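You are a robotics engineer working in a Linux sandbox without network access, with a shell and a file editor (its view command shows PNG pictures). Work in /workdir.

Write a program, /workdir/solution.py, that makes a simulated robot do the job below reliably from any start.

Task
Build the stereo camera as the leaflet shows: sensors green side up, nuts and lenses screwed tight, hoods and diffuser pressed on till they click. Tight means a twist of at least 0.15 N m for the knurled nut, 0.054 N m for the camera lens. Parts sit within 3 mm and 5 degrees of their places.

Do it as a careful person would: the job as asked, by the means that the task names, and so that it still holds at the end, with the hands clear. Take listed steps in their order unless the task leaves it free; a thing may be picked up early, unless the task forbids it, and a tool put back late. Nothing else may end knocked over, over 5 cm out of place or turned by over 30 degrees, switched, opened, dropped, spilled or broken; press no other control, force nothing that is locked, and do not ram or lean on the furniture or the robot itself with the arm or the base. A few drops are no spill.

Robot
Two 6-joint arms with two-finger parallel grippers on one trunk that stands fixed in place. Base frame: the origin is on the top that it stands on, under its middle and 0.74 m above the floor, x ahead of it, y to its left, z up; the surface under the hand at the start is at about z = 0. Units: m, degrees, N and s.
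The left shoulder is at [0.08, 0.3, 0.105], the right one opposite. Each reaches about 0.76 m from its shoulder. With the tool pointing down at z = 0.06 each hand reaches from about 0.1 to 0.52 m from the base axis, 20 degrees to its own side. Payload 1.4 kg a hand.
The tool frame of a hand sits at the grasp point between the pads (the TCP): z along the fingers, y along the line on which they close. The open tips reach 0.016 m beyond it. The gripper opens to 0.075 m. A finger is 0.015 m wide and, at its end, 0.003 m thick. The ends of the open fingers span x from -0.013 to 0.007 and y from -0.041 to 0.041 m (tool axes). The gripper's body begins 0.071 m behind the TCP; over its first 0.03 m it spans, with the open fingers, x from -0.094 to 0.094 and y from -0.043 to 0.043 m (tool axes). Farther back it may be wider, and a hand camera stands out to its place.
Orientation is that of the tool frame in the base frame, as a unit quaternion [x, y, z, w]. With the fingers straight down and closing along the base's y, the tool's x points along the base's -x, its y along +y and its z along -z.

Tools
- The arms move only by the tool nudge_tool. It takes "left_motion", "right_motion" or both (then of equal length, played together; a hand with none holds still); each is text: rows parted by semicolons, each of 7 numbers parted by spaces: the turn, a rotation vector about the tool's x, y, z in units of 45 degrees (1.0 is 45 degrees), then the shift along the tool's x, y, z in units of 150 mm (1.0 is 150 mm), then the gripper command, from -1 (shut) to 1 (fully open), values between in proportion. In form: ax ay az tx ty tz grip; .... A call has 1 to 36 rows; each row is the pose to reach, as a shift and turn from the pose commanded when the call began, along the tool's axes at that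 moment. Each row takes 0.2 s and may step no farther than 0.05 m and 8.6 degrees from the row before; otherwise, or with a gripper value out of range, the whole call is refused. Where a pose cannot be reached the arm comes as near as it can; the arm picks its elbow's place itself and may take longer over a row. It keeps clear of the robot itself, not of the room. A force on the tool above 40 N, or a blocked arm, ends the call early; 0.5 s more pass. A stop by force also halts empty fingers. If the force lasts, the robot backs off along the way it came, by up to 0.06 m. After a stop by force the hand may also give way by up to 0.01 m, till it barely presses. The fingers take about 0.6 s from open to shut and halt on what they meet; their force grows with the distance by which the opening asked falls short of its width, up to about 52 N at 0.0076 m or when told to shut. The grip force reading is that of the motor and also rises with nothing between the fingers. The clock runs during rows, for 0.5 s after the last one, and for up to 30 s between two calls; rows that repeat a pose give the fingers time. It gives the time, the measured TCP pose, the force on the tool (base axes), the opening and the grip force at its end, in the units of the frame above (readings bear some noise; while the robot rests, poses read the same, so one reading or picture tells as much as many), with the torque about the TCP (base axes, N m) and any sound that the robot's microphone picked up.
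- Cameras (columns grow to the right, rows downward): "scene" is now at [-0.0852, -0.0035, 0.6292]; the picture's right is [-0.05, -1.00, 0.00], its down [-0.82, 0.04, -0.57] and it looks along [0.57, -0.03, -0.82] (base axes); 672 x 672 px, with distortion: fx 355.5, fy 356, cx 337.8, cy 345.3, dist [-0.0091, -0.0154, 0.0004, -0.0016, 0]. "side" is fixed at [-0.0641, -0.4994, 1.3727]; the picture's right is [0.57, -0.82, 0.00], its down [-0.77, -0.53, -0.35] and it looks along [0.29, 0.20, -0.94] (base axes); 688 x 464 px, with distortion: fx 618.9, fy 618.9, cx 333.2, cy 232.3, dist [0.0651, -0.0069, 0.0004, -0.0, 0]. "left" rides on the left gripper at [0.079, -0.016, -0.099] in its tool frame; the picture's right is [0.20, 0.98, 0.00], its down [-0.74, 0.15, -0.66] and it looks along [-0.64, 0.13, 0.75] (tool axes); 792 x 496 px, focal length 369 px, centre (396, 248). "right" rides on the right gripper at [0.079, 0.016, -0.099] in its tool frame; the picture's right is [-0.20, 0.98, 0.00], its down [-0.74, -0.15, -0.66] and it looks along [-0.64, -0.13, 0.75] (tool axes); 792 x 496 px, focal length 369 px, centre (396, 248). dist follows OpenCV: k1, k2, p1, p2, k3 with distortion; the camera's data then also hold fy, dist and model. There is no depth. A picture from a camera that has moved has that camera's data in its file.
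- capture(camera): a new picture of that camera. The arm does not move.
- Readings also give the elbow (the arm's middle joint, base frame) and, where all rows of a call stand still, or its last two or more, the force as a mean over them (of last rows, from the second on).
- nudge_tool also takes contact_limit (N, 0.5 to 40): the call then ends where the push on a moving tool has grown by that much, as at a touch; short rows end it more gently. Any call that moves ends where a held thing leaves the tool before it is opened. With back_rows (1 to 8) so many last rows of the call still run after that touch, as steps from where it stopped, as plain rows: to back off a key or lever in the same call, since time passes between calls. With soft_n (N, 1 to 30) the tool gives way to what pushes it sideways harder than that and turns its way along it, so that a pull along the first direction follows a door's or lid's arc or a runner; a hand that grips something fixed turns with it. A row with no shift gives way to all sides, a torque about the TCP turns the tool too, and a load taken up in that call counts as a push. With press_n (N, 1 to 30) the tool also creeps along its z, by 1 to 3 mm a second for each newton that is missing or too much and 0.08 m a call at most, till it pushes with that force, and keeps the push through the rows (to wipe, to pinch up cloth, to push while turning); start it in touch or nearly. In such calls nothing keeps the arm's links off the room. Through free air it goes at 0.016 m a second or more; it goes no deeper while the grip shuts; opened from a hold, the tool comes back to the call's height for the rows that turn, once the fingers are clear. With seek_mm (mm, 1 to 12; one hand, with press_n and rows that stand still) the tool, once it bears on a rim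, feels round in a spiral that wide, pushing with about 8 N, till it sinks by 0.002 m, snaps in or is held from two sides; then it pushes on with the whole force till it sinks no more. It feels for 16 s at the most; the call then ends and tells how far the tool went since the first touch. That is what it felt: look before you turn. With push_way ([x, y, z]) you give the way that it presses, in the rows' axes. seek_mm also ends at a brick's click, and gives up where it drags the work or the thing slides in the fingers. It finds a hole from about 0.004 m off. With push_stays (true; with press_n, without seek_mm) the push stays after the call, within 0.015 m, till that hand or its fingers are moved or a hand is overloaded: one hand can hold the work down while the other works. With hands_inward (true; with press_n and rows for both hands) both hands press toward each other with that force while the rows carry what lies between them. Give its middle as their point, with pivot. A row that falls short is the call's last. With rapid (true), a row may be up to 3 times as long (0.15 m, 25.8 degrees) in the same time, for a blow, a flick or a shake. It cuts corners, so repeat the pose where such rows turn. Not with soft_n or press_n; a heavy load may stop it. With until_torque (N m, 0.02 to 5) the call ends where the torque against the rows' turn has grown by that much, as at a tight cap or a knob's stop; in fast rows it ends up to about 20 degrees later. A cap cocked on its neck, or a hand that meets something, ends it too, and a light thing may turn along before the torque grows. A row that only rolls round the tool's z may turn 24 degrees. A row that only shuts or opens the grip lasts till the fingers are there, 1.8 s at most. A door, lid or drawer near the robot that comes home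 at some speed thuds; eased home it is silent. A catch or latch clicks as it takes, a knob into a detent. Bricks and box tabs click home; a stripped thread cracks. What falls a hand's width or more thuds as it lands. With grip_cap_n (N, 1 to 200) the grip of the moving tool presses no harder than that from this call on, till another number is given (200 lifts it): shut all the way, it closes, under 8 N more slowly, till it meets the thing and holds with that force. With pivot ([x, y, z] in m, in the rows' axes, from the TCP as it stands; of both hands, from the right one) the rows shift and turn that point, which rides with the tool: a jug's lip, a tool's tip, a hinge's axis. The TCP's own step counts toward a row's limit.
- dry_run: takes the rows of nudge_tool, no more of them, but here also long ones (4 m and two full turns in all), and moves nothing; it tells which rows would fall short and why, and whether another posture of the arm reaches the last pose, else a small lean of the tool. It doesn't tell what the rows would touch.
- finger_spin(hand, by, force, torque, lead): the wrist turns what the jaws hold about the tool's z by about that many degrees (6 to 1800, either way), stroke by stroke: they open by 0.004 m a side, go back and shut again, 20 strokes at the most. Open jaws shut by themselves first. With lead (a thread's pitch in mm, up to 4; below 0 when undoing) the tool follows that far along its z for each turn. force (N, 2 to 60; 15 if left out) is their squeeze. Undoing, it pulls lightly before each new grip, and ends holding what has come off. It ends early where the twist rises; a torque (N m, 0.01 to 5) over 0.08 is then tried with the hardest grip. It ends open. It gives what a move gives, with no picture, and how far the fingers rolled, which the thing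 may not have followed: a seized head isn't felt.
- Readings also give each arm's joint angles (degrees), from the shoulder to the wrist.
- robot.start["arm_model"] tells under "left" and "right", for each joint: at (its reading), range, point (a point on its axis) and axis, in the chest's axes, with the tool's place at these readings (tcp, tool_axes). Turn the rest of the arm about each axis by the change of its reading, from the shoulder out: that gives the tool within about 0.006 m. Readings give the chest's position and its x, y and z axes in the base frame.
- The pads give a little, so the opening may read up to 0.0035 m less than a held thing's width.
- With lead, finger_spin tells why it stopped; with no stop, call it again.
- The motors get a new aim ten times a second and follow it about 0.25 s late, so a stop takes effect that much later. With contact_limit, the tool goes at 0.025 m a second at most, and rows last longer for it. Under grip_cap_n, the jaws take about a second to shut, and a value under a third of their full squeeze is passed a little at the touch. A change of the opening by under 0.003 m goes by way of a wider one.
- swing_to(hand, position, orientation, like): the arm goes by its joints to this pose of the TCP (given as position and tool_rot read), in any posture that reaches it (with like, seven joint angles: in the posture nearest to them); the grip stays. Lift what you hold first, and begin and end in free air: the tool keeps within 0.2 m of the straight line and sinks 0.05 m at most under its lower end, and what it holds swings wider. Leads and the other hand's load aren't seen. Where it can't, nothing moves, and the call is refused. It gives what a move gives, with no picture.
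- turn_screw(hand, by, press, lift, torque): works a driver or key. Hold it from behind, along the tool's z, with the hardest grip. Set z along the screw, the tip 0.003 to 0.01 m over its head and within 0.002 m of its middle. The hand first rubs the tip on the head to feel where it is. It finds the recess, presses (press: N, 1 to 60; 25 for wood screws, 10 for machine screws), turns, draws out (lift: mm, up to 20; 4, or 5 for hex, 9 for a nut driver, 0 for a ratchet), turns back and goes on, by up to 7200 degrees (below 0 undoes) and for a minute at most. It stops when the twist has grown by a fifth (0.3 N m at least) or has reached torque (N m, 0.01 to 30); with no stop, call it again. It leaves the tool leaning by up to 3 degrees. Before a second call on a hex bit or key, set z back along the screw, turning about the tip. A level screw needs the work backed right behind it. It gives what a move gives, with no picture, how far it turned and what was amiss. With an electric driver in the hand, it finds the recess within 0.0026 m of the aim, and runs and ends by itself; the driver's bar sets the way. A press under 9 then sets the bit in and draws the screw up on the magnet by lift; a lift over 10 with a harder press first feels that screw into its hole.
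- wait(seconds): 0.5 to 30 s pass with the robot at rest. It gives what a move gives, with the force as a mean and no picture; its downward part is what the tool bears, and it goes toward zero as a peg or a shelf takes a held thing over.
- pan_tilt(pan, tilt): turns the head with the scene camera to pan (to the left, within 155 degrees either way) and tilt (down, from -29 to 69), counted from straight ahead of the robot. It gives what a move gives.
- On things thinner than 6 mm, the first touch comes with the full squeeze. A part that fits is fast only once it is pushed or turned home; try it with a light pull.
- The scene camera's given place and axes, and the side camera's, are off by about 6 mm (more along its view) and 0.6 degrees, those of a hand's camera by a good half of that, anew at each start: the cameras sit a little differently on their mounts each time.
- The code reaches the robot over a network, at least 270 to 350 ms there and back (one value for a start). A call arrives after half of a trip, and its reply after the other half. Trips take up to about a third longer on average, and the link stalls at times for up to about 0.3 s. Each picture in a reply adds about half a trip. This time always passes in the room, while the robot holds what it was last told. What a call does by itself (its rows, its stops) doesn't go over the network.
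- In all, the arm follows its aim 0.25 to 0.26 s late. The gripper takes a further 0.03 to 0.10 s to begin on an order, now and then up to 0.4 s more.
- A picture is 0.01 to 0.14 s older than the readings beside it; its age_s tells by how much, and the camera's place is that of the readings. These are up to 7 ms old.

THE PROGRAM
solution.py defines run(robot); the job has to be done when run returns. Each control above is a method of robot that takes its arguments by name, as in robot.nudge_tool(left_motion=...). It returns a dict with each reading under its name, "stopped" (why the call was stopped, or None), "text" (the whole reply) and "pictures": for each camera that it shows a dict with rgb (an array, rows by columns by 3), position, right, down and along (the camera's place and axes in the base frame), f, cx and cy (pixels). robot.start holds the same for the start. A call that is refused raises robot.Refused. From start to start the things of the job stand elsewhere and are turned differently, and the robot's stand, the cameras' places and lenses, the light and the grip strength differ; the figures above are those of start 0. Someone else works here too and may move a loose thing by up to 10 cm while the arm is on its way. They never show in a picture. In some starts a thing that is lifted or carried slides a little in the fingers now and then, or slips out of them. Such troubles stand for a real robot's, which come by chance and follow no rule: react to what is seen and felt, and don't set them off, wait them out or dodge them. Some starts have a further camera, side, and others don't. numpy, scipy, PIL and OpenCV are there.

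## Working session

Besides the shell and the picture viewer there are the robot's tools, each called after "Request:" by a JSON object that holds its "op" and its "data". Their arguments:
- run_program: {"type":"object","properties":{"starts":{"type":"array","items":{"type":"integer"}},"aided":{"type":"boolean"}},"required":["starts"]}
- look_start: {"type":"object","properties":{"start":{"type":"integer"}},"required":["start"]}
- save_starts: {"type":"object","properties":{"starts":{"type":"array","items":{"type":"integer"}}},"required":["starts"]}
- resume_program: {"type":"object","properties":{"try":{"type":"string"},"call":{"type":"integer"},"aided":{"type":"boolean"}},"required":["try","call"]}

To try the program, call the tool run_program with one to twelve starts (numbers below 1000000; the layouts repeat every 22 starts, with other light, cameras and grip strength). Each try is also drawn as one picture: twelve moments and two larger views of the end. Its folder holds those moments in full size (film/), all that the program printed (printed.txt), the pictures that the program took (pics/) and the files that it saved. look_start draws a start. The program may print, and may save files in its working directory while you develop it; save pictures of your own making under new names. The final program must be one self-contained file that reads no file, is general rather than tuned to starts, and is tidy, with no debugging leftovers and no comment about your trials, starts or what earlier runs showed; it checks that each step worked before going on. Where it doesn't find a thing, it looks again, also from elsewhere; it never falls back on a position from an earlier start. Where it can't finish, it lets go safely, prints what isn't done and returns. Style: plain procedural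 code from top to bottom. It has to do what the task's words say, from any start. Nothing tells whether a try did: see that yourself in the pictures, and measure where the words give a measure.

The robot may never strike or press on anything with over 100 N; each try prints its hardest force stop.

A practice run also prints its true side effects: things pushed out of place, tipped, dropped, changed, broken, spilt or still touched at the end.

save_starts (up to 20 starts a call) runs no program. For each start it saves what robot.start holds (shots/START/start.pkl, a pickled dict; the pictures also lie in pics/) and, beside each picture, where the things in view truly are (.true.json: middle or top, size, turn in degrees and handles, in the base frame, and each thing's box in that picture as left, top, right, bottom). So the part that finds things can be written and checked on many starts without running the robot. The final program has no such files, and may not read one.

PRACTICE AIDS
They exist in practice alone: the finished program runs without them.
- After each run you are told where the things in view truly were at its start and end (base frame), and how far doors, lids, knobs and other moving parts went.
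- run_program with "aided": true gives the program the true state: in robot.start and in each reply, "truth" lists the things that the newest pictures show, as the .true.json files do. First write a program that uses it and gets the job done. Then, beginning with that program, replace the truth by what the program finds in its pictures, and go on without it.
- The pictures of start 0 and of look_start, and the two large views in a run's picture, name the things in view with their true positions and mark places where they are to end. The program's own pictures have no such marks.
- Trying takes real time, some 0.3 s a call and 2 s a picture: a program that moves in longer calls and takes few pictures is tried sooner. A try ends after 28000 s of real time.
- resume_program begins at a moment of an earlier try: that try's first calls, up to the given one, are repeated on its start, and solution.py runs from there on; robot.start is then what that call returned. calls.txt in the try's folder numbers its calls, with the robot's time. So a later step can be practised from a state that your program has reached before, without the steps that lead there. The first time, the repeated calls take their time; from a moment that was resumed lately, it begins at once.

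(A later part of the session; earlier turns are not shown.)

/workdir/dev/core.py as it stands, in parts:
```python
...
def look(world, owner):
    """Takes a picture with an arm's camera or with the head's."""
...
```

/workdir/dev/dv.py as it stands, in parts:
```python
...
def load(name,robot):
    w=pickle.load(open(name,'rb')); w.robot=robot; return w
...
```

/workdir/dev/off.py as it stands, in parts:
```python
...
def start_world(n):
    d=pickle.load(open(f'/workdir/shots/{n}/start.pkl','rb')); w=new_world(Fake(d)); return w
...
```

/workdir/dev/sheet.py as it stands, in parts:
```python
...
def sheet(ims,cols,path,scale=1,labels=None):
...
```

```bash
cd /workdir; cat src/e_views.py src/f_detect.py
```

```text
# ---------------------------------------------------------------- pictures and calibration

def given_pose(picture):
    axes = np.c_[picture["right"], picture["down"], picture["along"]]
    return frame(Rotation.from_matrix(axes).as_matrix(), 1000 * np.array(picture["position"]))


def camera_motion(shot):
    """Where a shot's camera stood, and how that moves with each of its errors (shift, turn)."""
    owner = shot.owner
    if owner.hand is None:
        T = shot.given @ twist(owner.error)
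        axes, centre = T[:3, :3].T, T[:3, 3]
        return T, np.block([[axes, 0 * axes], [np.cross(centre, axes), axes]])
    tool, points, axes = true_chain(owner, shot.q, shot.load)
    joints, unit = np.c_[np.cross(points, axes), axes], np.eye(3)
    return tool @ owner.mount, np.block([[joints], [joints[1:5] * shot.load[:, None]], [unit, 0 * unit],
                                         [np.cross(arm_base(owner.hand), unit), unit]])


def refresh(view):
    """Brings a view up to date with the calibration."""
    place_camera(view, camera_motion(view.shot)[0])
    if view.shot.owner.hand:
        view.tool = view.pose @ inverse(view.shot.owner.mount)
        view.covered = gripper_mask(view, view.tool, view.opening)
    return view


def look(world, owner):
    """Takes a picture with an arm's camera or with the head's."""
    name = owner.hand or "scene"
    picture = world.robot.capture(camera=name)["pictures"][name]
    rgb, f, centre = picture["rgb"], picture["f"], np.array([picture["cx"], picture["cy"]]) - 0.5
    if "dist" in picture:
        lens = [np.array([[f, 0, centre[0]], [0, fy, centre[1]], [0, 0, 1]]) for fy in (picture["fy"], f)]
        rgb = cv2.undistort(rgb, lens[0], np.array(picture["dist"]), None, lens[1])
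    shot = Record(owner=owner, given=given_pose(picture), f=f, centre=centre)
    view = Record(shot=shot, rgb=rgb, f=f, centre=centre, covered=np.zeros(rgb.shape[:2], bool), tones=tones_of(rgb),
                  joints={hand: joints_for(hand, arm.reading) for hand, arm in world.arms.items()},
                  smooth=cv2.GaussianBlur(np.sqrt(rgb.astype(np.float32) + 8) * 16, (0, 0), 0.7))
    if owner.hand:
        shot.q = joints_for(owner.hand, shot.given @ inverse(owner.given_mount))
        shot.load = gravity_load(owner.hand, shot.q)
        view.opening = owner.opening
    return refresh(view)


def add_sighting(world, view, thing, T):
    """Records that a thing on the table shows as if it stood at T."""
    points = np.array([[0, 0, 0.7 * thing.kind.height]])
    if "plate" in thing.kind.name:
        points = visible_edges(view, thing.kind.shape, T)[0]
        points = points[np.argsort(points[:, 0])[np.linspace(0, len(points) - 1, 6).astype(int)]]
    for point, pixel in zip(points, project(view, apply(T, points))[0]):
        world.sightings.append(Record(shot=view.shot, spot=thing.spot, point=point, pixel=pixel))


def calibrate(world, rounds=3):
    """Finds the errors of arms and head, and the things' places, that best explain all sightings."""
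    seen = world.sightings
    owners = [*world.arms.values(), world.head]
    spots = list({id(s.spot): s.spot for s in seen}.values())
    shots = {id(s.shot): s.shot for s in seen}
    sizes = [len(o.error) for o in owners] + [3] * len(spots)
    columns = {id(item): np.arange(end - size, end)
               for item, size, end in zip(owners + spots, sizes, np.cumsum(sizes))}
    prior = np.concatenate([o.sigma for o in owners] + [(200, 200, 0.5)] * len(spots)) ** -2.0
    f = np.array([s.shot.f for s in seen])
    measured = np.array([s.pixel - s.shot.centre for s in seen]) / f[:, None]
    for number in range(rounds):
        cameras = {key: camera_motion(shot) for key, shot in shots.items()}
        C = np.array([cameras[id(s.shot)][0] for s in seen])
        X = np.array([apply(s.spot.pose, s.point) for s in seen])
        moves = np.zeros((len(seen), 3, len(prior)))
        for s, x, move in zip(seen, X, moves):
            motion, arm = cameras[id(s.shot)][1], x - s.spot.pose[:3, 3]
            skew = np.array([[0, -x[2], x[1]], [x[2], 0, -x[0]], [-x[1], x[0], 0]])
            move[:, columns[id(s.shot.owner)]] = skew @ motion[:, 3:].T - motion[:, :3].T
            move[:2, columns[id(s.spot)]] = (1, 0, -arm[1]), (0, 1, arm[0])
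        local = np.einsum("nji,nj->ni", C[:, :3, :3], X - C[:, :3, 3])
        moves = np.einsum("nji,njk->nik", C[:, :3, :3], moves)
        expected = local[:, :2] / local[:, 2:]
        noise = np.hypot(0.0025, 0.4 / local[:, 2:])
        misfit = (measured - expected) / noise
        J = (moves[:, :2] - expected[:, :, None] * moves[:, 2:]) / (local[:, 2:] * noise)[:, :, None]
        weights = np.repeat(1 / (1 + (length(misfit) / (2 * 2 ** (rounds - 1 - number))) ** 2), 2)
        J, errors = J.reshape(-1, len(prior)), np.concatenate([o.error for o in owners] + [np.zeros(3 * len(spots))])
        step = np.linalg.solve(J.T @ (J * weights[:, None]) + np.diag(prior),
                               J.T @ (weights * misfit.ravel()) - prior * errors)
        for owner in owners:
            owner.error = owner.error + step[columns[id(owner)]]
        for spot in spots:
            dx, dy, dyaw = step[columns[id(spot)]]
            spot.pose = pose(dx, dy) @ spot.pose @ pose(yaw=dyaw)
    return length(misfit)


def calibrate_mount(arm, view):
    """Finds the camera's place on the hand from the fingers' outline; False if that is not clear."""
    sigma = (3, 3, 3, 0.3 * DEG, 0.3 * DEG, 0.3 * DEG)
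    fits = [fit_edges(view, lambda T: finger_edges(view, view.opening, T),
                      twist([*depth * view.pose[:3, 2], 0, 0, 0]) @ view.tool, sigma, search=25)
            for depth in (-6, 0, 6)]
    tool, support, _ = max(fits, key=lambda fit: fit[1])
    if support > 0.7:
        arm.mount = inverse(tool) @ view.pose
    return support


def new_world(robot):
    start = robot.start
    world = Record(robot=robot, things=[], sightings=[], arms={}, leaflet=None,
                   head=Record(hand=None, error=np.zeros(6), sigma=np.r_[5, 5, 8, np.full(3, 0.6 * DEG)]))
    for hand in SIDE:
        world.arms[hand] = Record(hand=hand, error=np.zeros(16), sigma=ARM_ERROR, grip=1.0, held=None)
    note(world, start)
    for hand, arm in world.arms.items():
        arm.command = arm.reading
        arm.mount = arm.given_mount = inverse(arm.reading) @ given_pose(start["pictures"][hand])
    return world


# ---------------------------------------------------------------- finding things in pictures

CELL, MAP_CORNER, MAP_SIZE = 2.0, np.array([-400.0, -950.0]), (700, 950)
LEAFLET = np.array([(0, -210, 0), (0, 210, 0), (149, 210, 257), (149, -210, 257),
                    (185, -210, 0), (185, 210, 0)], float)


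def tones_of(rgb):
    """Brightness, redness and greenness of each pixel against those of the blue table top."""
    logs = np.log(cv2.GaussianBlur(rgb.astype(np.float32), (0, 0), 0.7) + 8)
    tones = logs @ np.float32([[1 / 3, 1, -0.5], [1 / 3, 0, 1], [1 / 3, -1, -0.5]])
    bright, red, green = tones[::4, ::4].reshape(-1, 3).T
    bluish = (bright > 3.9) & (red < -0.12) & (red > -0.6) & (green > 0) & (green < -0.4 * red)
    if bluish.sum() < 200:
        return tones - np.float32([4.85, -0.28, 0.06])
    return tones - np.median(np.c_[bright, red, green][bluish], axis=0).astype(np.float32)


def likeness(tones, colour):
    best = 0
    for ranges in COLOURS[colour]:
        low, high = np.float32(ranges[::2]), np.float32(ranges[1::2])
        off = [(channel - np.clip(channel, a, b)) / np.float32(soft)
               for channel, a, b, soft in zip(cv2.split(tones), low, high, (0.15, 0.06, 0.035))]
        best = np.maximum(best, cv2.exp(-np.minimum(off[0] ** 2 + off[1] ** 2 + off[2] ** 2, 20)))
    return best


def to_cells(xy):
    return (np.asarray(xy)[..., :2] - MAP_CORNER) / CELL


def from_above(view, image, z=0.0, step=1):
    """An image of a view laid out on the map (every step-th cell), as if all it shows were at the height z."""
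    lens = np.array([[view.f, 0, view.centre[0]], [0, view.f, view.centre[1]], [0, 0, 1]])
    plane = np.array([[CELL * step, 0, MAP_CORNER[0]], [0, CELL * step, MAP_CORNER[1]], [0, 0, z], [0, 0, 1]])
    H = lens @ view.inverse[:3] @ plane
    columns, rows = MAP_SIZE[0] // step, MAP_SIZE[1] // step
    laid = cv2.warpPerspective(np.float32(image), H, (columns, rows), flags=cv2.INTER_LINEAR | cv2.WARP_INVERSE_MAP)
    depth = np.float32(H[2, 0] * np.arange(columns)) + np.float32(H[2, 1] * np.arange(rows)[:, None] + H[2, 2])
    return laid * ((depth > 30) & (depth < 3.2 * (view.pose[2, 3] - z)))


def fill_hull(image, pixels, value):
    corners = np.round(np.clip(pixels, -5000, 5000) * 8).astype(np.int32)
    cv2.fillConvexPoly(image, cv2.convexHull(corners), value, shift=3)


def rim(e, z, grow=0.0):
    """The corners of a solid's cross-section at the height z."""
    angles = np.arange(16) * np.pi / 8
    unit = [(-1, -1), (1, -1), (1, 1), (-1, 1)] if e.kind == "box" else np.c_[np.cos(angles), np.sin(angles)]
    return np.c_[np.multiply(unit, (e.a + grow, e.b + grow)) + (e.x, e.y), np.full(len(unit), z)]


def corners_of(e, grow=0.0):
    return np.vstack([rim(e, e.z0, grow), rim(e, e.z1, grow)])


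def painted(view, shape, T, size):
    """The shape's silhouette in a square view, and the part of it that has each colour."""
    names = [ANY, *COLOURS]
    labels, eye = np.zeros((size, size), np.uint8), apply(inverse(T), view.pose[:3, 3])
    for e in sorted(shape, key=lambda e: e.z1 * np.sign(eye[2])):
        if e.z1 > e.z0:
            fill_hull(labels, project(view, apply(T, corners_of(e)))[0], 1 + names.index(e.side))
        if eye[2] > e.z1:
            fill_hull(labels, project(view, apply(T, rim(e, e.z1)))[0], 1 + names.index(e.top))
    return labels > 0, {names[k - 1]: labels == k for k in np.unique(labels) if k > 1}


def match_colours(view, kind, poses, reach):
    """Of the poses, each shifted by up to reach, the one that best fits the colours; and how well."""
    middle = apply(poses[0], (0, 0, kind.shape[0].z1 / 2))
    scale = max(1.1, kind.radius / 40)
    half, slide = int((np.hypot(kind.radius, kind.height * 0.75) + 8) / scale), int(np.ceil(reach / scale))
    along = middle - view.pose[:3, 3]
    right = np.cross(view.pose[:3, 1], along)
    axes = np.array([v / length(v) for v in (right, np.cross(along, right), along)]).T
    patch = Record(f=length(along) / scale, centre=np.full(2, float(half)))
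    place_camera(patch, frame(axes, view.pose[:3, 3]))
    grid = np.dstack([*np.meshgrid(*[np.arange(-half - slide, half + slide + 1) / patch.f] * 2)])
    source = project(view, apply(patch.pose, 100 * np.dstack([grid, np.ones(grid.shape[:2])])))[0].astype(np.float32)
    tones = cv2.remap(view.tones, source, None, cv2.INTER_LINEAR)
    seen = cv2.remap(np.uint8(~view.covered), source, None, cv2.INTER_NEAREST) > 0
    maps = {colour: np.where(seen, likeness(tones, colour), np.float32(0.5))
            for colour in {"table", "wood"} | {c for e in kind.shape for c in (e.top, e.side) if c}}
    ground = np.maximum(maps["table"], maps["wood"] * (1.0 if kind.rest else 0.5))

    def share(likely, mask):
        return cv2.matchTemplate(likely, np.float32(mask / mask.sum()), cv2.TM_CCORR)

    best = 0.0, poses[0]
    for T in poses:
        silhouette, colours = painted(patch, kind.shape, T, 2 * half + 1)
        away = cv2.distanceTransform(np.uint8(~silhouette), cv2.DIST_L2, 3)
        weights = {colour: np.sqrt(mask.sum()) for colour, mask in colours.items()}
        score = sum(weights[c] * share(maps[c], colours[c]) for c in colours) / sum(weights.values())
        score = score * share(ground, (away > 1.5) & (away < 5))
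        row, column = np.unravel_index(score.argmax(), score.shape)
        if score.max() > best[0]:
            moved = on_level(patch, patch.centre + (column - slide, row - slide), middle[2]) - middle
            best = score.max(), pose(*moved) @ T
    return best


def seeds_of(view, kind):
    """Places within reach where the picture has a blob of the kind's colour and size, with table round it."""
    for colour in {kind.colour, "table"} - set(view.likely):
        view.likely[colour] = likeness(view.tones, colour) * ~view.covered
    step = 2 if kind.radius < 50 else 5
    blob, ground = (from_above(view, view.likely[colour], kind.rest + 0.7 * kind.shape[0].z1, step)
                    for colour in (kind.colour, "table"))
    size = int(1.9 * kind.radius / CELL / step) | 1
    near = cv2.GaussianBlur(cv2.blur(blob, (size, size)), (0, 0), size / 6)
    wide = 2 * size + 9
    peaks = ((near == cv2.dilate(near, np.ones((size // 2 | 1,) * 2))) & (near > 0.12)
             & (cv2.blur(ground, (wide, wide)) > 0.25) & (near > 1.5 * cv2.blur(blob, (wide, wide))))
    seeds = np.argwhere(peaks)[:, ::-1] * step * CELL + MAP_CORNER
    return [seed for seed in seeds if min(length(seed - arm_base(hand)[:2]) for hand in SIDE) < 830]


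def table_sigma(kind, place=4.0, height=0.5):
    """How far a thing that stands on the table may be from where it is expected."""
    return place, place, height, 0.3 * DEG, 0.3 * DEG, 4 * DEG if kind.period else 1e-3


def detect(view, kinds, around=None):
    """The things of these kinds that a view shows, best first; around = (place, distance) limits the search."""
    found, view.likely = [], {}
    for kind in kinds:
        yaws = np.arange(0, kind.period or 0.01, min(4.5 / kind.radius, 15 * DEG) if kind.radius < 50 else 4 * DEG)
        for seed in seeds_of(view, kind):
            if around is None or length(seed - around[0][:2]) < around[1]:
                colours, T = match_colours(view, kind, [pose(*seed, kind.rest, yaw) for yaw in yaws],
                                           5 + 0.3 * kind.radius)
                if colours > 0.4:
                    T, edges, _ = fit_shape(view, kind.shape, T, table_sigma(kind), reaches=(3, 2, 1.5))
                    found.append(Record(kind=kind, pose=T, colours=colours, edges=edges,
                                        score=0.7 * colours + 0.3 * edges,
                                        grain=length(T[:3, 3] - view.pose[:3, 3]) / view.f))
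    kept = []
    for one in sorted(found, key=lambda one: -one.score):
        if not any(overlap(one, other) for other in kept):
            kept.append(one)
    return kept


def overlap(one, other):
    """Whether two things' bodies would lie in each other."""
    one, other = sorted((one, other), key=lambda thing: -thing.kind.radius)
    x, y, _ = np.abs(apply(inverse(one.pose), other.pose[:3, 3]))
    x = max(0, x - one.kind.shape[0].a + one.kind.width / 2)
    return np.hypot(x, y) < 0.45 * (one.kind.width + other.kind.width)


def find_leaflet(views):
    """The pose of the leaflet's foot, from the paper that the views show and the table before it."""
    def on_face(across, up):
        return np.array([(u * 0.5, a, u * 0.866) for a in across for u in up])

    across, up = np.linspace(-195, 195, 9), np.linspace(12, 285, 7)
    face, foot = on_face(across, up), on_face(across, [0]) - (15, 0, 0)
    beside = np.vstack([on_face((-225, 225), up[2:]), on_face(across, [312])])
    layers = []
    for view in views:
        paper = cv2.morphologyEx(likeness(view.tones, "paper"), cv2.MORPH_CLOSE, np.ones((9, 9)))
        table = likeness(view.tones, "table")
        layers.append([cv2.GaussianBlur(layer * ~view.covered, (0, 0), 2)
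                       for layer in (2 * paper - 1 - table, 2 * table - 1 - paper, 0.3 - paper)])

    def best_of(xs, ys, yaws):
        best, places = (-np.inf,), np.array([(x, y, 0) for x in xs for y in ys], np.float32)
        for yaw in yaws:
            score, turned = 0, pose(yaw=yaw)
            for view, images in zip(views, layers):
                to_eye = view.pose[:3, 3] - places - apply(turned, face.mean(0))
                facing = to_eye @ apply(turned, (-0.866, 0, 0.5)) / length(to_eye)
                for image, points, weight in zip(images, (face, foot, beside), (1, 2, 1.5)):
                    pixels = np.float32(project(view, places[:, None] + apply(turned, points))[0])
                    score = score + weight * np.maximum(facing, 0) * cv2.remap(image, pixels, None, cv2.INTER_LINEAR).sum(1)
            best = max(best, (score.max(), *places[score.argmax(), :2], yaw))
        return best[1:]

    x, y, yaw = best_of(np.arange(100, 900, 25), np.arange(-700, 700, 25), np.arange(-130, 131, 6) * DEG)
    for step in (8, 3):
        steps = np.arange(-4, 5) * step
        x, y, yaw = best_of(x + steps, y + steps, yaw + steps * 0.2 * DEG)
    return pose(x, y, 0, yaw)


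def fill_solid(view, mask, corners):
    """Marks where a convex solid shows, as far as it lies before the camera."""
    pixels, depth = project(view, corners)
    if depth.min() <= 25 < depth.max():
        pixels, depth = project(view, np.linspace(corners[:, None], corners[None], 12).reshape(-1, 3))
    if depth.max() > 25:
        fill_hull(mask, pixels[depth > 25], 1)


def cover(world, view):
    """Marks the pixels of a view where the robot or the leaflet is in the way."""
    mask = np.uint8(view.covered)
    balls = [robot_balls(hand, q)[:8 if hand == view.shot.owner.hand else None] for hand, q in view.joints.items()]
    solids = [ball[:3] + (ball[3] + 4) * BALL for ball in np.vstack([MAST, *balls])]
    solids += [corners_of(foot, 5) for foot in ARM_FEET]
    if world.leaflet is not None:
        solids.append(apply(world.leaflet, LEAFLET * (1, 1.03, 1.03)))
    for corners in solids:
        fill_solid(view, mask, corners)
    view.covered = mask > 0
    return view


BALL = np.array([p / length(p) for p in np.mgrid[-1:2, -1:2, -1:2].reshape(3, -1).T if p.any()])
```

```bash
cd /workdir/dev; for f in dv.py off.py x1.py x5.py x6.py x7.py x8.py x9.py x10.py t_det.py t_leaf.py build.py; do echo "#### $f"; cat $f; done
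```

```text
#### dv.py
"""development helpers"""
import sys,pickle,copy,time,numpy as np,cv2
import core
from core import *
np.set_printoptions(precision=2,suppress=True,linewidth=190)
NAMES={'camera back plate':'back plate','sensor board':'sensor board','light filter':'light filter','lens holder':'lens holder','brass spacer':'spacer','blue projector':'projector','orange front plate':'front plate','knurled nut':'nut','camera lens':'lens','lens hood':'hood','white diffuser':'diffuser'}
class Rec:
    def __init__(s,robot): s.r=robot; s.start=robot.start; s.Refused=robot.Refused; s.last=robot.start; s.truth=robot.start.get('truth'); s.n=0; s.log=[]; s.t=robot.start.get('time',0)
    def __getattr__(s,k):
        f=getattr(s.r,k)
        def g(**kw):
            r=f(**kw); s.n+=1; s.last=r; s.t=r.get('time',s.t)
            if r.get('truth'): s.truth=r['truth']
            s.log.append((k,kw,dict(r)))
            extra={a:b for a,b in r.items() if a not in s.start and a not in('taken','stops so far') and 'allow a turn' not in a and a not in('truth','pictures') and 'mean force' not in a}
            if r.get('stopped') or extra: print('   !!',s.n,k,r.get('stopped'),{a:b for a,b in extra.items() if not a.startswith('stop')})
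            return r
        return g
def tofile(): sys.stdout=open('out.txt','w',buffering=1)
def tlist(t): return t['things'] if isinstance(t,dict) else t
def tpose(t):
    k=KINDS[NAMES[t['name']]]; return k,pose(t['centre'][0]*1000,t['centre'][1]*1000,k.rest,t['yaw']*DEG)
def merge_truth(w,tr):
    for t in tlist(tr):
        if t['name'] not in NAMES: continue
        k,T=tpose(t)
        if not any(h.kind.name==k.name and length((h.spot.pose-T)[:2,3])<20 for h in w.things): w.things.append(Record(kind=k,spot=Record(pose=T),true=T))
def v6(T): v=untwist(T); return np.r_[v[:3],v[3:]/DEG]
def overlay(view,items,name,z=2,crop=None):
    im=cv2.resize(view.rgb,None,fx=z,fy=z,interpolation=cv2.INTER_CUBIC)
    for i,(shape,T) in enumerate(items):
        for x,y in visible_edges(view,shape,T,items[:i]+items[i+1:])[1]: cv2.circle(im,(int((x+.5)*z),int((y+.5)*z)),1,[(255,0,255),(0,255,0),(255,255,0)][i%3],-1)
    if crop: im=im[crop[1]*z:crop[3]*z,crop[0]*z:crop[2]*z]
    cv2.imwrite(name+'.png',im[:,:,::-1])
def save(w,name):
    r=w.robot; w.robot=None; pickle.dump(w,open(name,'wb')); w.robot=r
def load(name,robot):
    w=pickle.load(open(name,'rb')); w.robot=robot; return w
def goj(w,a,T,**kw):
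    q=joints_for(a.hand,reading_for(a,T)); assert slack(q)>0,(q/DEG)
    return play(w,a,by_joints(a.hand,joints_for(a.hand,a.command),q),**kw)
def refit(w,v,search=12):
    out=[]
    for h in sorted(w.things,key=lambda h:'plate' not in h.kind.name):
        if h.spot is None: continue
        px,d=project(v,h.spot.pose[None,:3,3]); big='plate' in h.kind.name
        if not big and (not in_picture(v,px)[0] or d[0]>450): continue
        if len(visible_edges(v,h.kind.shape,h.spot.pose)[0])<(100 if big else 15): continue
        sig=(10,10,5,2*DEG,2*DEG,4*DEG) if big else (10,10,1,.5*DEG,.5*DEG,4*DEG if h.kind.period else 1e-3)
        T,su,_=fit_shape(v,h.kind.shape,h.spot.pose,sig,search=search*(2 if big else 1),reaches=(8,6,4,3,2,2,1.5) if big else (4,3,2,1.5))
        out.append(f'{h.kind.name[:6]} {su:.2f}')
        if su>0.5:
            add_sighting(w,v,h,T)
            if big: calibrate(w); refresh(v)
    if w.sightings: m=calibrate(w); refresh(v); print('  refit',out,'misfit',np.percentile(m,[50,90,100]))
#### off.py
"""offline helpers"""
from dv import *
import json,glob
from sheet import sheet
class Fake:
    def __init__(s,start): s.start=start
    def capture(s,camera): return {'pictures':s.start['pictures']}
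def start_world(n):
    d=pickle.load(open(f'/workdir/shots/{n}/start.pkl','rb')); w=new_world(Fake(d)); return w
def truths(n):
    out={}
    for f in glob.glob(f'/workdir/shots/{n}/pics/*.true.json'):
        for t in json.load(open(f))['things']: out[(t['name'],tuple(t['centre']))]=t
    return list(out.values())
#### x1.py
from dv import *
GR={'sensor board':(36,1.5),'light filter':(24,0.8),'lens holder':(21,10),'projector':(34,12),'spacer':(16,14),'front plate':(55.6,-3),'nut':(24,6),'lens':(28,19),'hood':(42.8,20),'diffuser':(24.2,3)}
SEAT={'sensor board':(60,8,24),'light filter':(60,16,24),'lens holder':(60,20,24),'projector':(0,8,12),'spacer':(108,8,54),'front plate':(0,37,54),'nut':(108,42,54),'lens':(60,37,44),'hood':(60,42,70),'diffuser':(0,42,54)}
def setup(robot):
    tofile(); R=Rec(robot); w=new_world(R); merge_truth(w,R.truth)
    for h,a in w.arms.items():
        s=SIDE[h]
        for i,(x,y,z,yaw,p) in enumerate([(300,200,150,-40,0),(330,80,150,-40,15),(300,150,130,-100,0),(380,150,130,10,10),(420,100,110,-90,0)]):
            goj(w,a,tool_down(x,y*s,z,yaw*s*DEG,p*DEG)); v=look(w,a); merge_truth(w,R.truth)
            if i==0: print('mount',calibrate_mount(a,v),(a.mount-a.given_mount)[:3,3]); refresh(v)
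            refit(w,v,25 if i<2 else 12)
        park(w,a)
    for h,a in w.arms.items(): print(h,a.error[:10]/DEG,a.error[10:13],a.error[13:]/DEG)
    for h in w.things: print(h.kind.name,h.spot.pose[:2,3],v6(inverse(h.true)@h.spot.pose))
    w.plate=[h for h in w.things if h.kind.name=='back plate'][0]; w.built=list(w.plate.kind.shape)
    return w
def up(w,a,z=100):
    T=tool_pose(a)
    if T[2,3]<z: glide(w,a,raised(T,z-T[2,3]))
def park(w,a): up(w,a); goj(w,a,tool_down(250,330*SIDE[a.hand],150,0))
def show(w,a,tag,goal):
    T=tool_pose(a); print(f'  {tag} n{w.robot.n} t{w.robot.t:.0f} tip off',apply(T,(0,0,TIP))-apply(goal,(0,0,TIP)),v6(T@inverse(goal))[3:],'cmd-read',(a.command-a.reading)[:3,3],'F',a.force,'open',a.opening)
def pick(w,a,h,yaw,cap=200,width=None):
    wd,tip=GR[h.kind.name]; wd=width or wd; rel=tool_down(0,0,tip+TIP,yaw)
    up(w,a); goj(w,a,raised(h.spot.pose@rel,100-rel[2,3]-h.kind.rest),opening=min(75,wd+22)); v=look(w,a); refit(w,v)
    glide(w,a,raised(h.spot.pose@rel,h.kind.height-tip+8)); v=look(w,a)
    T,su,_=fit_shape(v,h.kind.shape,h.spot.pose,(5,5,.5,.3*DEG,.3*DEG,3*DEG if h.kind.period else 1e-3),search=10); print(' close',h.kind.name,su,v6(inverse(h.spot.pose)@T))
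    T=pose(*T[:2,3],h.kind.rest,yaw_of(T)); g=T@rel
    shift(w,a,raised(g,3)); settle(w,a,g,within=0.7); show(w,a,'at grasp',g)
    set_opening(w,a,0,grip_cap_n=cap); show(w,a,'shut',g)
    a.inhand=inverse(tool_pose(a))@T; a.held=h; h.spot=None
    v=look(w,a); U,su,_=fit_shape(v,h.kind.shape,T,(2,2,.5,DEG,DEG,3*DEG if h.kind.period else 1e-3),search=6); print(' gripped',su,v6(inverse(T)@U)); a.inhand=inverse(v.tool)@U
    overlay(v,[(h.kind.shape,U)],f'g{w.robot.n}',crop=(200,50,600,330))
    up(w,a)
def measure(w,a,tag='',search=10):
    h=a.held; v=look(w,a); P=w.plate.spot.pose; U0=v.tool@a.inhand
    U,su,cov=fit_shape(v,h.kind.shape,U0,(1,1,.7,DEG,DEG,2*DEG if h.kind.period else 1e-3),search=6)
    Q,sp,cp=fit_shape(v,w.built,P,(4,4,1.5,.5*DEG,.5*DEG,1.5*DEG),[(h.kind.shape,U)],search=search)
    print(f'  {tag} n{w.robot.n} held {su:.2f}',v6(inverse(U0)@U),np.sqrt(np.diag(cov))[:3],f'plate {sp:.2f}',v6(inverse(P)@Q),' rel',v6(inverse(Q)@U))
    overlay(v,[(w.built,Q),(h.kind.shape,U)],f'm{w.robot.n}')
    return Q,inverse(v.tool)@U
def hover(w,a,side,flip,gap=4):
    h=a.held; x,z,top=SEAT[h.kind.name]; S=pose(side*x,0,z,flip); lift=top-z+gap
    g=w.plate.spot.pose@raised(S,lift)@inverse(a.inhand)
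    goj(w,a,raised(g,max(20,100-g[2,3]))); glide(w,a,raised(g,3))
    for i in range(2):
        Q,ih=measure(w,a,'hover'); a.inhand=ih; g=Q@raised(S,lift)@inverse(ih); n=w.robot.n; ok=settle(w,a,g); show(w,a,f'settled {ok} {w.robot.n-n}',g)
    return Q,S,g,lift
def release(w,a,side,S):
    h=a.held; set_opening(w,a,min(75,a.opening+14)); up(w,a); a.held=None
    w.built+=shifted(h.kind.shape,S[0,3],S[2,3])
def put(w,a,side,flip):
    Q,S,g,lift=hover(w,a,side,flip)
    for d in (3,6,9,lift-3,lift+1) if lift>12 else (3,6,lift+1):
        shift(w,a,raised(g,-d),step=4); show(w,a,f'down {d}',raised(g,-d))
    measure(w,a,'seated',0); release(w,a,side,S)
def options(w,h,side,yaws):
    out=[]; x,z,top=SEAT[h.kind.name]; wd,tip=GR[h.kind.name]
    for hand,a in w.arms.items():
        for yaw in yaws:
            for flip in (np.arange(0,360,(h.kind.period or 15*DEG)/DEG)*DEG):
                rel=tool_down(0,0,tip+TIP,yaw*DEG); A=h.spot.pose@rel; B=w.plate.spot.pose@pose(side*x,0,z,flip)@rel
                qs=[joints_for(hand,raised(T,102-T[2,3])) for T in (A,B)]
                out.append((min(slack(np.array(qs)),12*DEG)-.05*sum(abs(np.nan_to_num(q[5])) for q in qs),hand,yaw*DEG,flip))
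    return max(out)
def do(w,name,side,yaws,fn=put,**kw):
    c=[(options(w,h,side,yaws),h) for h in w.things if h.kind.name==name and h.spot]; (s,hand,yaw,flip),h=max(c,key=lambda e:e[0]); a=w.arms[hand]
    print('==',name,side,hand,s/DEG,yaw/DEG,flip/DEG,'n',w.robot.n)
    o=w.arms['left' if hand=='right' else 'right']
    if abs(o.reading[1,3])<300 or o.reading[0,3]>280: park(w,o)
    pick(w,a,h,yaw,**kw); fn(w,a,side,flip); save(w,f'w{w.robot.n}.pkl')
def run(robot):
    w=setup(robot); save(w,f'w{w.robot.n}.pkl')
    try:
        do(w,'sensor board',1,(0,180)); do(w,'sensor board',-1,(0,180))
        do(w,'light filter',1,(90,-90),width=40); do(w,'light filter',-1,(0,180))
    finally: pickle.dump(w.robot.log,open('log.pkl','wb'))
#### x5.py
import x1
from x1 import *
from x4 import partoff
def up(w,a,z=105):
    T=tool_pose(a)
    if T[2,3]<z: play(w,a,[reading_for(a,within_reach(a,U)) for U in straight(T,raised(T,z-T[2,3]),8)])
def goj2(w,a,T,**kw): return goj(w,a,within_reach(a,T),**kw)
x1.up=up; x1.goj=goj2
def options(w,h,side,yaws):
    out=[]; x,z,top=SEAT[h.kind.name]; wd,tip=GR[h.kind.name]
    for hand,a in w.arms.items():
        for yaw in yaws:
            for flip in (np.arange(0,360,(h.kind.period or 15*DEG)/DEG)*DEG):
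                rel=tool_down(0,0,tip+TIP,yaw*DEG); A=raised(h.spot.pose@rel,h.kind.height-tip+8); B=w.plate.spot.pose@pose(side*x,0,top+7,flip)@rel
                qs=[joints_for(hand,reading_for(a,T)) for T in (A,B)]
                out.append((min(slack(np.array(qs)),6*DEG)-.05*sum(abs(np.nan_to_num(q[5])) for q in qs),hand,yaw*DEG,flip))
    return max(out)
x1.options=options
def hover(w,a,side,flip,gap=3):
    h=a.held; x,z,top=SEAT[h.kind.name]; S=pose(side*x,0,z,flip); lift=top-z+gap
    g=w.plate.spot.pose@raised(S,lift)@inverse(a.inhand)
    goj2(w,a,raised(g,max(20,125-g[2,3]))); glide(w,a,raised(g,4))
    for i in range(2):
        Q,ih=measure(w,a,'hover'); a.inhand=ih; g=Q@raised(S,lift)@inverse(ih); glide(w,a,raised(g,1-i),step=1.5); show(w,a,'hov',g)
    return Q,S,g,lift
def put(w,a,side,flip):
    Q,S,g,lift=hover(w,a,side,flip); d=min(9,lift+2)
    glide(w,a,raised(g,-d),step=1); o=partoff(a,raised(g,-3)); print('  entered',o,a.force)
    if o[2]>-2: play(w,a,[a.command]*2,press_n=3,seek_mm=4)
    else: glide(w,a,raised(g,-lift-2),step=5)
    print('  seat',partoff(a,raised(g,-lift)),a.force); measure(w,a,'seated',0); release(w,a,side,S)
def run(robot):
    tofile(); R=Rec(robot); R.n=136; w=load('/workdir/runs/008_start13/w136.pkl',R)
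    for e in w.plate.kind.shape+w.built[:len(w.plate.kind.shape)]: pass
    try:
        do(w,'spacer',-1,range(0,360,30),put); do(w,'spacer',1,range(0,360,30),put); do(w,'front plate',0,(0,180),put)
    finally: pickle.dump(w.robot.log,open('log.pkl','wb'))
#### x6.py
from x5 import *
def resync(w,a):
    T=a.reading; note(w,w.robot.swing_to(hand=a.hand,position=list(T[:3,3]/1000),orientation=list(Rotation.from_matrix(T[:3,:3]).as_quat()))); a.command=T; print('  resync',v6(inverse(T)@a.reading),w.robot.t)
def kick(w,a,g,n=3):
    for i in range(n):
        G=reading_for(a,g); e=untwist(inverse(a.reading)@G); o=apply(a.reading,(0,0,TIP))-apply(G,(0,0,TIP)); print('   kick',o)
        if length(o[:2])<.6: break
        play(w,a,[G@twist(e*(1+.4*i))]*2+[G])
def putfront(w,a,side,flip):
    S=pose(0,0,37,flip); g=w.plate.spot.pose@raised(S,22)@inverse(a.inhand)
    goj2(w,a,raised(g,30)@pose(y=-50)); print('sag',(a.reading-a.command)[:3,3]); glide(w,a,raised(g,12)@pose(y=-50),step=6); print('sag',(a.reading-a.command)[:3,3]); a.command=raised(a.command,a.reading[2,3]-a.command[2,3])
    Q,a.inhand=measure(w,a,'aside'); g=Q@S@inverse(a.inhand)
    glide(w,a,raised(g,30),step=8); glide(w,a,raised(g,22),step=1.5); kick(w,a,raised(g,22))
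    for z,st in ((19,1),(12,1),(4,1),(-3,1)):
        glide(w,a,raised(g,z),step=st); o=v6(inverse(Q@S)@tool_pose(a)@a.inhand); print('  z',z,o,a.force)
        if o[2]>z+5: play(w,a,[a.command]*2,press_n=3,seek_mm=3); print('  seek',v6(inverse(Q@S)@tool_pose(a)@a.inhand),a.force)
    measure(w,a,'seated',0); release(w,a,side,S); resync(w,a)
def state(w,a,Q,S,tag):
    o=v6(inverse(Q@S)@tool_pose(a)@a.inhand); print(f'  {tag} n{w.robot.n} t{w.robot.t:.0f}',o,'F',a.force,'M',w.robot.last.get(a.hand+'_wrist_torque'),'open',a.opening,'q6',joints_for(a.hand,a.reading)[5]/DEG)
def tr(w,name):
    look(w,w.head); print('   truth',[(t['name'],t['centre'],t['yaw'],t['tilt']) for t in tlist(w.robot.truth) if (name in t['name'] and t['centre'][2]>.03) or 'back' in t['name']])
def putnut(w,a,side,flip):
    Q,S,g,lift=hover(w,a,side,flip)
    kick(w,a,g); glide(w,a,raised(g,-9),step=1); state(w,a,Q,S,'entered'); tr(w,'nut'); w.Q,w.S=Q,S; save(w,f'w{w.robot.n}.pkl')
    for i in range(3):
        r=note(w,w.robot.finger_spin(hand=a.hand,by=360,lead=1.0)); state(w,a,Q,S,'spin'); print({k:v for k,v in r.items() if k not in w.robot.start and k!='truth'}); tr(w,'nut')
def run(robot):
    tofile(); R=Rec(robot); R.n=181; w=load('/workdir/runs/011_start13/w181.pkl',R)
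    try:
        do(w,'front plate',0,(0,180),putfront); tr(w,'front'); save(w,f'w{w.robot.n}.pkl')
        do(w,'nut',-1,range(0,360,30),putnut)
    finally: pickle.dump(w.robot.log,open('log.pkl','wb'))
#### x7.py
from x6 import *
def spinrows(T,a0,a1,step):
    n=int(np.ceil(abs(a1-a0)/step)); return [T@pose(yaw=(a0+(a1-a0)*k/n)*DEG) for k in range(1,n+1)]
def arc(w,a,T,a0,a1,step,**kw):
    return play(w,a,[reading_for(a,U) for U in spinrows(T,a0,a1,step)],**kw)
def nutz(w,a,Q,S,kind='nut'):
    v=look(w,a); k=KINDS[kind]; Q2,sp,_=fit_shape(v,w.built,Q,(4,4,1,.4*DEG,.4*DEG,2*DEG),[(k.shape,Q@raised(S,5))],search=10)
    U,su,_=max([fit_shape(v,k.shape,Q2@raised(S,z),(.2,.2,3,.3*DEG,.3*DEG,1e-3)) for z in (-4,-2,0,2,4,6,8)],key=lambda f:f[1]); print(f'     seen {sp:.2f} plate',v6(inverse(Q)@Q2),f'{su:.2f} part',v6(inverse(Q2@S)@U)[:3]); return Q2
def run(robot):
    tofile(); R=Rec(robot); R.n=233; w=load('/workdir/runs/014_start13/w233.pkl',R); a=w.arms['left']; Q,S=w.Q,w.S
    try:
        g=Q@S@inverse(a.inhand)
        glide(w,a,raised(g,-1),step=1); state(w,a,Q,S,'pushed'); nutz(w,a,Q,S); tr(w,'nut')
        z=3
        T=raised(g,z); q6=joints_for('left',a.command)[5]/DEG; print('q6',q6)
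        glide(w,a,T); arc(w,a,T,0,90,8); state(w,a,Q,S,'first'); Q=nutz(w,a,Q,S); tr(w,'nut')
        for i in range(8):
            set_opening(w,a,36); T=Q@raised(S,z)@inverse(a.inhand); glide(w,a,T@pose(yaw=90*DEG)); arc(w,a,T,90,-90,8); state(w,a,Q,S,'back'); set_opening(w,a,0,grip_cap_n=20); state(w,a,Q,S,'shut')
            for b in (-90,0):
                r=arc(w,a,T,b,b+90,8,until_torque=0.2); state(w,a,Q,S,'stroke')
                if r['cut']: break
            Q=nutz(w,a,Q,S); tr(w,'nut'); z=max(0,z-.4)
            if r['cut']: break
        w.Q=Q; save(w,f'w{R.n}.pkl')
    finally: pickle.dump(w.robot.log,open('log.pkl','wb'))
#### x8.py
from x7 import *
def fast(w,a,a0,a1,step=23,**kw): return play(w,a,spinrows(a.command@pose(yaw=-a0*DEG),a0,a1,step),**kw)
def run(robot):
    tofile(); R=Rec(robot); R.n=304; w=load('/workdir/runs/015_start13/w304.pkl',R); a=w.arms['left']; Q,S=w.Q,w.S; z=1.5
    try:
        for i in range(5):
            set_opening(w,a,36); T=Q@raised(S,z)@inverse(a.inhand); fast(w,a,90,-90); glide(w,a,T@pose(yaw=-90*DEG)); state(w,a,Q,S,'back'); set_opening(w,a,0,grip_cap_n=30); state(w,a,Q,S,'shut')
            if i<4: r=fast(w,a,-90,90,23 if i<2 else 15); state(w,a,Q,S,'stroke'); Q=nutz(w,a,Q,S); tr(w,'nut')
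        w.Q=Q; save(w,f'w{R.n}.pkl')
        for b in range(-90,90,10):
            play(w,a,[reading_for(a,U) for U in spinrows(T,b,b+10,5)]+[reading_for(a,T@pose(yaw=(b+10)*DEG))]*2); state(w,a,Q,S,f'tight {b+10}'); print('       ',[(t['yaw']) for t in tlist(R.truth) if ('nut' in t['name'] and t['centre'][2]>.03) or 'back' in t['name']])
        print(R.last['text'][:900]); nutz(w,a,Q,S)
    finally: pickle.dump(w.robot.log,open('log.pkl','wb'))
#### x9.py
from x8 import *
def putlens(w,a,side,flip):
    R=w.robot; Q,S,g,lift=hover(w,a,side,flip); kick(w,a,g)
    glide(w,a,raised(g,-9),step=1); state(w,a,Q,S,'entered'); tr(w,'lens'); glide(w,a,raised(g,-13),step=1); state(w,a,Q,S,'pushed'); Q=nutz(w,a,Q,S,'lens'); tr(w,'lens')
    w.Q,w.S=Q,S; save(w,f'w{R.n}.pkl')
    z=v6(inverse(Q@S)@tool_pose(a)@a.inhand)[2]; T=Q@raised(S,z-2)@inverse(a.inhand)
    glide(w,a,T); q6=joints_for(a.hand,a.command)[5]/DEG; lo,hi=(q6-90)*1.09,(q6+85)*1.09; at=0
    for i in range(20):
        r=fast(w,a,at,hi,15,until_torque=0.08); state(w,a,Q,S,'stroke'); Q=nutz(w,a,Q,S,'lens'); tr(w,'camera lens')
        if r['cut']: break
        z-=.2; set_opening(w,a,40); T=Q@raised(S,z)@inverse(a.inhand); fast(w,a,hi,lo); glide(w,a,T@pose(yaw=lo*DEG)); set_opening(w,a,0,grip_cap_n=30); at=lo
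    w.Q=Q; save(w,f'w{R.n}.pkl')
    for b in range(8):
        play(w,a,spinrows(a.command,0,5,5)*3); state(w,a,Q,S,f'tight'); print('       ',[(t['yaw']) for t in tlist(R.truth) if ('camera lens' in t['name'] and t['centre'][2]>.03) or 'back' in t['name']])
def run(robot):
    tofile(); R=Rec(robot); R.n=335; w=load('/workdir/runs/016_start13/w336.pkl',R); a=w.arms['left']; a.grip=36/37.5-1
    try:
        up(w,a); a.held=None; w.built+=shifted(KINDS['nut'].shape,-108,42); resync(w,a)
        w.plate.spot=Record(pose=w.Q)
        do(w,'lens',1,range(0,360,30),putlens)
    finally: pickle.dump(w.robot.log,open('log.pkl','wb'))
#### x10.py
from x9 import *
def tr2(w,name):
    look(w,w.head); print('   truth',[(t['name'],t['centre'],t['yaw'],t['tilt'],t['size']) for t in tlist(w.robot.truth) if (name in t['name'] and t['centre'][2]>.03) or 'back' in t['name']])
def puthood(w,a,side,flip):
    R=w.robot; name=a.held.kind.name; Q,S,g,lift=hover(w,a,side,flip); kick(w,a,g); save(w,f'w{R.n}.pkl')
    for d in (6,lift*.5,lift-2,lift+3,lift+8,lift+14,lift+20,lift+28,lift+36,lift+44):
        r=glide(w,a,raised(g,-d),step=1 if d<7 else 2); state(w,a,Q,S,f'down {d-lift}'); print({k:v for k,v in r.items() if 'sound' in k or 'hear' in k or 'micro' in k})
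        if d>lift-3: tr2(w,name)
        if 'click' in r['text']: print(r['text'][:1500]); break
    v=look(w,a); glide(w,a,raised(g,-lift),step=5); release(w,a,side,S); tr2(w,name)
def run(robot):
    tofile(); R=Rec(robot); R.n=424; w=load('/workdir/runs/017_start13/w424.pkl',R); a=w.arms['left']
    SEAT['hood']=(60,42,71); SEAT['diffuser']=(0,46,55)
    try:
        set_opening(w,a,42); up(w,a,120); a.held=None; w.built+=shifted(KINDS['lens'].shape,w.S[0,3],37.5); resync(w,a)
        w.plate.spot=Record(pose=w.Q)
        x1.up=lambda w,a: up(w,a,125)
        h=[h for h in w.things if h.kind.name=='hood' and h.spot.pose[0,3]<400][0]; r=w.arms['right']; park(w,a)
        pick(w,r,h,-yaw_of(h.spot.pose)); P=pose(200,-10,0,yaw_of(tool_pose(r)@r.inhand)+70*DEG); g=P@inverse(r.inhand); goj2(w,r,raised(g,70)); glide(w,r,raised(g,8)); glide(w,r,raised(g,-2),step=2); set_opening(w,r,65); r.held=None; park(w,r); h.spot=Record(pose=P); w.sightings=[s for s in w.sightings]
        GR['hood']=(42.8,12)
        do(w,'hood',1,range(0,360,30),puthood)
        w.things.append(Record(kind=KINDS['diffuser'],spot=Record(pose=pose(286,-55,0))))
        do(w,'diffuser',0,range(0,360,30),puthood)
    finally: pickle.dump(w.robot.log,open('log.pkl','wb'))
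#### t_det.py
from off import *
import time
def draw(v,found,w):
    im=v.rgb.copy(); im[v.covered]=im[v.covered]//2
    if w.leaflet is not None: cv2.polylines(im,[np.int32(project(v,apply(w.leaflet,LEAFLET[:4]))[0])],True,(255,0,0),1)
    for f in found:
        c=project(v,f.pose[:3,3])[0].astype(int); cv2.putText(im,f'{f.kind.name.split()[-1][:4]}{int(f.score*100)}',(c[0]+5,c[1]),0,.4,(255,255,0) if f.ok else (255,0,0),1,cv2.LINE_AA)
    return im
if __name__=='__main__':
  ims=[]; stats={}; bad=[]; miss=[]
  for n in map(int,sys.argv[1:]) if len(sys.argv)>1 else range(40):
    w=start_world(n); t0=time.time(); v=cover(w,look(w,w.head)); w.leaflet=find_leaflet([v]); t1=time.time()
    TT=[tpose(t) for t in truths(n) if t['name'] in NAMES]; cnt=[k.name for k,T in TT]
    for o in (w.head,*w.arms.values()):
        v=cover(w,look(w,o)); t2=time.time(); F=detect(v,KINDS.values()); t3=time.time()
        for f in F:
            d=[(length((f.pose-T)[:2,3]),k.name) for k,T in TT]; f.ok=any(x<45 and nm==f.kind.name for x,nm in d)
            if not f.ok and min(d)[0]>45 and f.score>.6 and cnt.count(f.kind.name)<{'hood':2,'diffuser':1}.get(f.kind.name,0): f.ok=True
            if f.ok: stats.setdefault((f.kind.name,o.hand is None),[]).append((f.score,f.colours,f.edges))
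            else: bad.append((n,o.hand,f.kind.name,round(f.score,2),round(float(f.colours),2),round(f.edges,2),f.pose[:2,3].round(),min(d)[1] if min(d)[0]<25 else ''))
        for k,T in TT:
            px,dep=project(v,apply(T,np.vstack([corners_of(e) for e in k.shape])))
            if in_picture(v,px).all() and dep.min()>50 and o.hand is None and not any(f.ok and f.kind is k and length((f.pose-T)[:2,3])<45 for f in F): miss.append((n,o.hand,k.name,T[:2,3]))
        if o.hand is None: ims.append(draw(v,F,w)[60:620]); print(n,w.leaflet[:2,3],round(yaw_of(w.leaflet)/DEG),end=' | ')
  print()
  for k,x in sorted(stats.items()): print(k,len(x),*np.percentile(x,[0,10,50],axis=0).T)
  for b in bad:
    if b[3]>.56: print(*b,end=' | ')
  print('MISS',*miss,sep=' ')
  pickle.dump(ims,open('ims.pkl','wb')); sheet(ims[:12],4,'/workdir/view/a.png',.75)
#### t_leaf.py
from off import *
from t_det import draw
ims=[]
for n in range(40):
    w=start_world(n); v=cover(w,look(w,w.head)); w.leaflet=find_leaflet([v]); ims.append(draw(v,[],w)[60:500]); print(n,w.leaflet[:2,3],round(yaw_of(w.leaflet)/DEG),end=' | ')
sheet([ims[i] for i in (2,8,9,11,14,24,30,31,33,36,13,16)],4,'/workdir/view/a.png',.7)
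#### build.py
import glob,sys
src=''.join(open(f).read() for f in sorted(glob.glob('/workdir/src/*.py')))
open('/workdir/dev/core.py','w').write(src)
if len(sys.argv)>1: open('/workdir/solution.py','w').write(src)
```

View /workdir/start0/pics/000_scene.png

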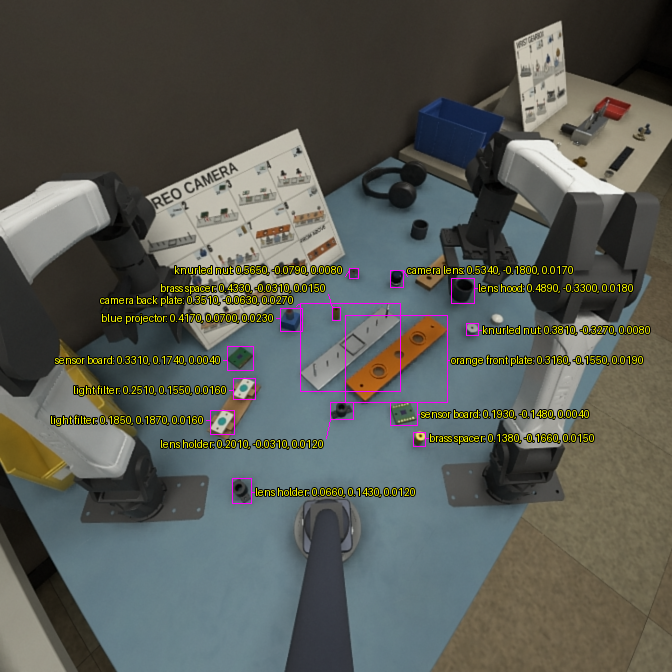

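View /workdir/start0/pics/000_side.png

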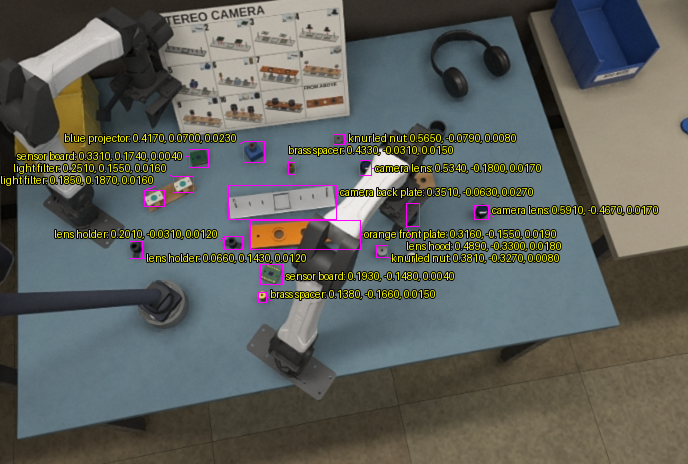

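```bash
cd /workdir/dev; cat sheet.py sh.py; cat > t_all.py <<'E'
from off import *
ims=[]
for n in range(22):
    w=start_world(n); v=look(w,w.head); im=v.rgb[40:640].copy(); cv2.putText(im,str(n),(10,40),0,1.4,(255,255,0),3); ims.append(im)
sheet(ims[:12],4,'/workdir/view/a.png',.72); sheet(ims[12:],4,'/workdir/view/b.png',.72)
E
python t_all.py; python - <<'E'
import json
print(json.load(open('/workdir/shots/0/pics/000_scene.true.json'))['things'][:3])
print(json.load(open('/workdir/shots/0/pics/000_scene.true.json')).keys())
E
```

```text
import cv2,numpy as np
def sheet(ims,cols,path,scale=1,labels=None):
    ims=[cv2.resize(np.ascontiguousarray(i),None,fx=scale,fy=scale,interpolation=cv2.INTER_CUBIC if scale>1 else cv2.INTER_AREA) for i in ims]
    H=max(i.shape[0] for i in ims); W=max(i.shape[1] for i in ims)
    rows=(len(ims)+cols-1)//cols; out=np.zeros((rows*H,cols*W,3),np.uint8)
    for k,i in enumerate(ims):
        if i.ndim==2: i=np.dstack([i]*3)
        y,x=k//cols*H,k%cols*W; out[y:y+i.shape[0],x:x+i.shape[1]]=i
        cv2.putText(out,str(labels[k] if labels else k),(x+4,y+16),0,.55,(255,255,0),1,cv2.LINE_AA)
    cv2.imwrite(path,out[:,:,::-1])
import sys,cv2
from sheet import sheet
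d=sys.argv[1]; cols=int(sys.argv[2]); sc=float(sys.argv[3]); fs=sys.argv[4:]
ims=[cv2.imread(f'{d}/{f}')[:,:,::-1] for f in fs]
ims=[i[60:760,380:1200] if i.shape[1]==1584 else i for i in ims]
sheet(ims,cols,'/workdir/view/a.png',sc,fs)
[{'name': 'camera back plate', 'centre': [0.351, -0.063, 0.027], 'size': [0.252, 0.056, 0.054], 'yaw': 132.0, 'tilt': 0, 'foot_top_z': [0.0, 0.054], 'box': [300, 303, 400, 391]}, {'name': 'sensor board', 'centre': [0.193, -0.148, 0.004], 'size': [0.04, 0.036, 0.008], 'yaw': 102.0, 'tilt': 0, 'foot_top_z': [0.0, 0.008], 'box': [390, 402, 417, 425]}, {'name': 'light filter', 'centre': [0.185, 0.187, 0.016], 'size': [0.04, 0.024, 0.004], 'yaw': -26.0, 'tilt': 0, 'foot_top_z': [0.014, 0.018], 'box': [210, 410, 234, 434]}]
dict_keys(['time_s', 'things'])
```

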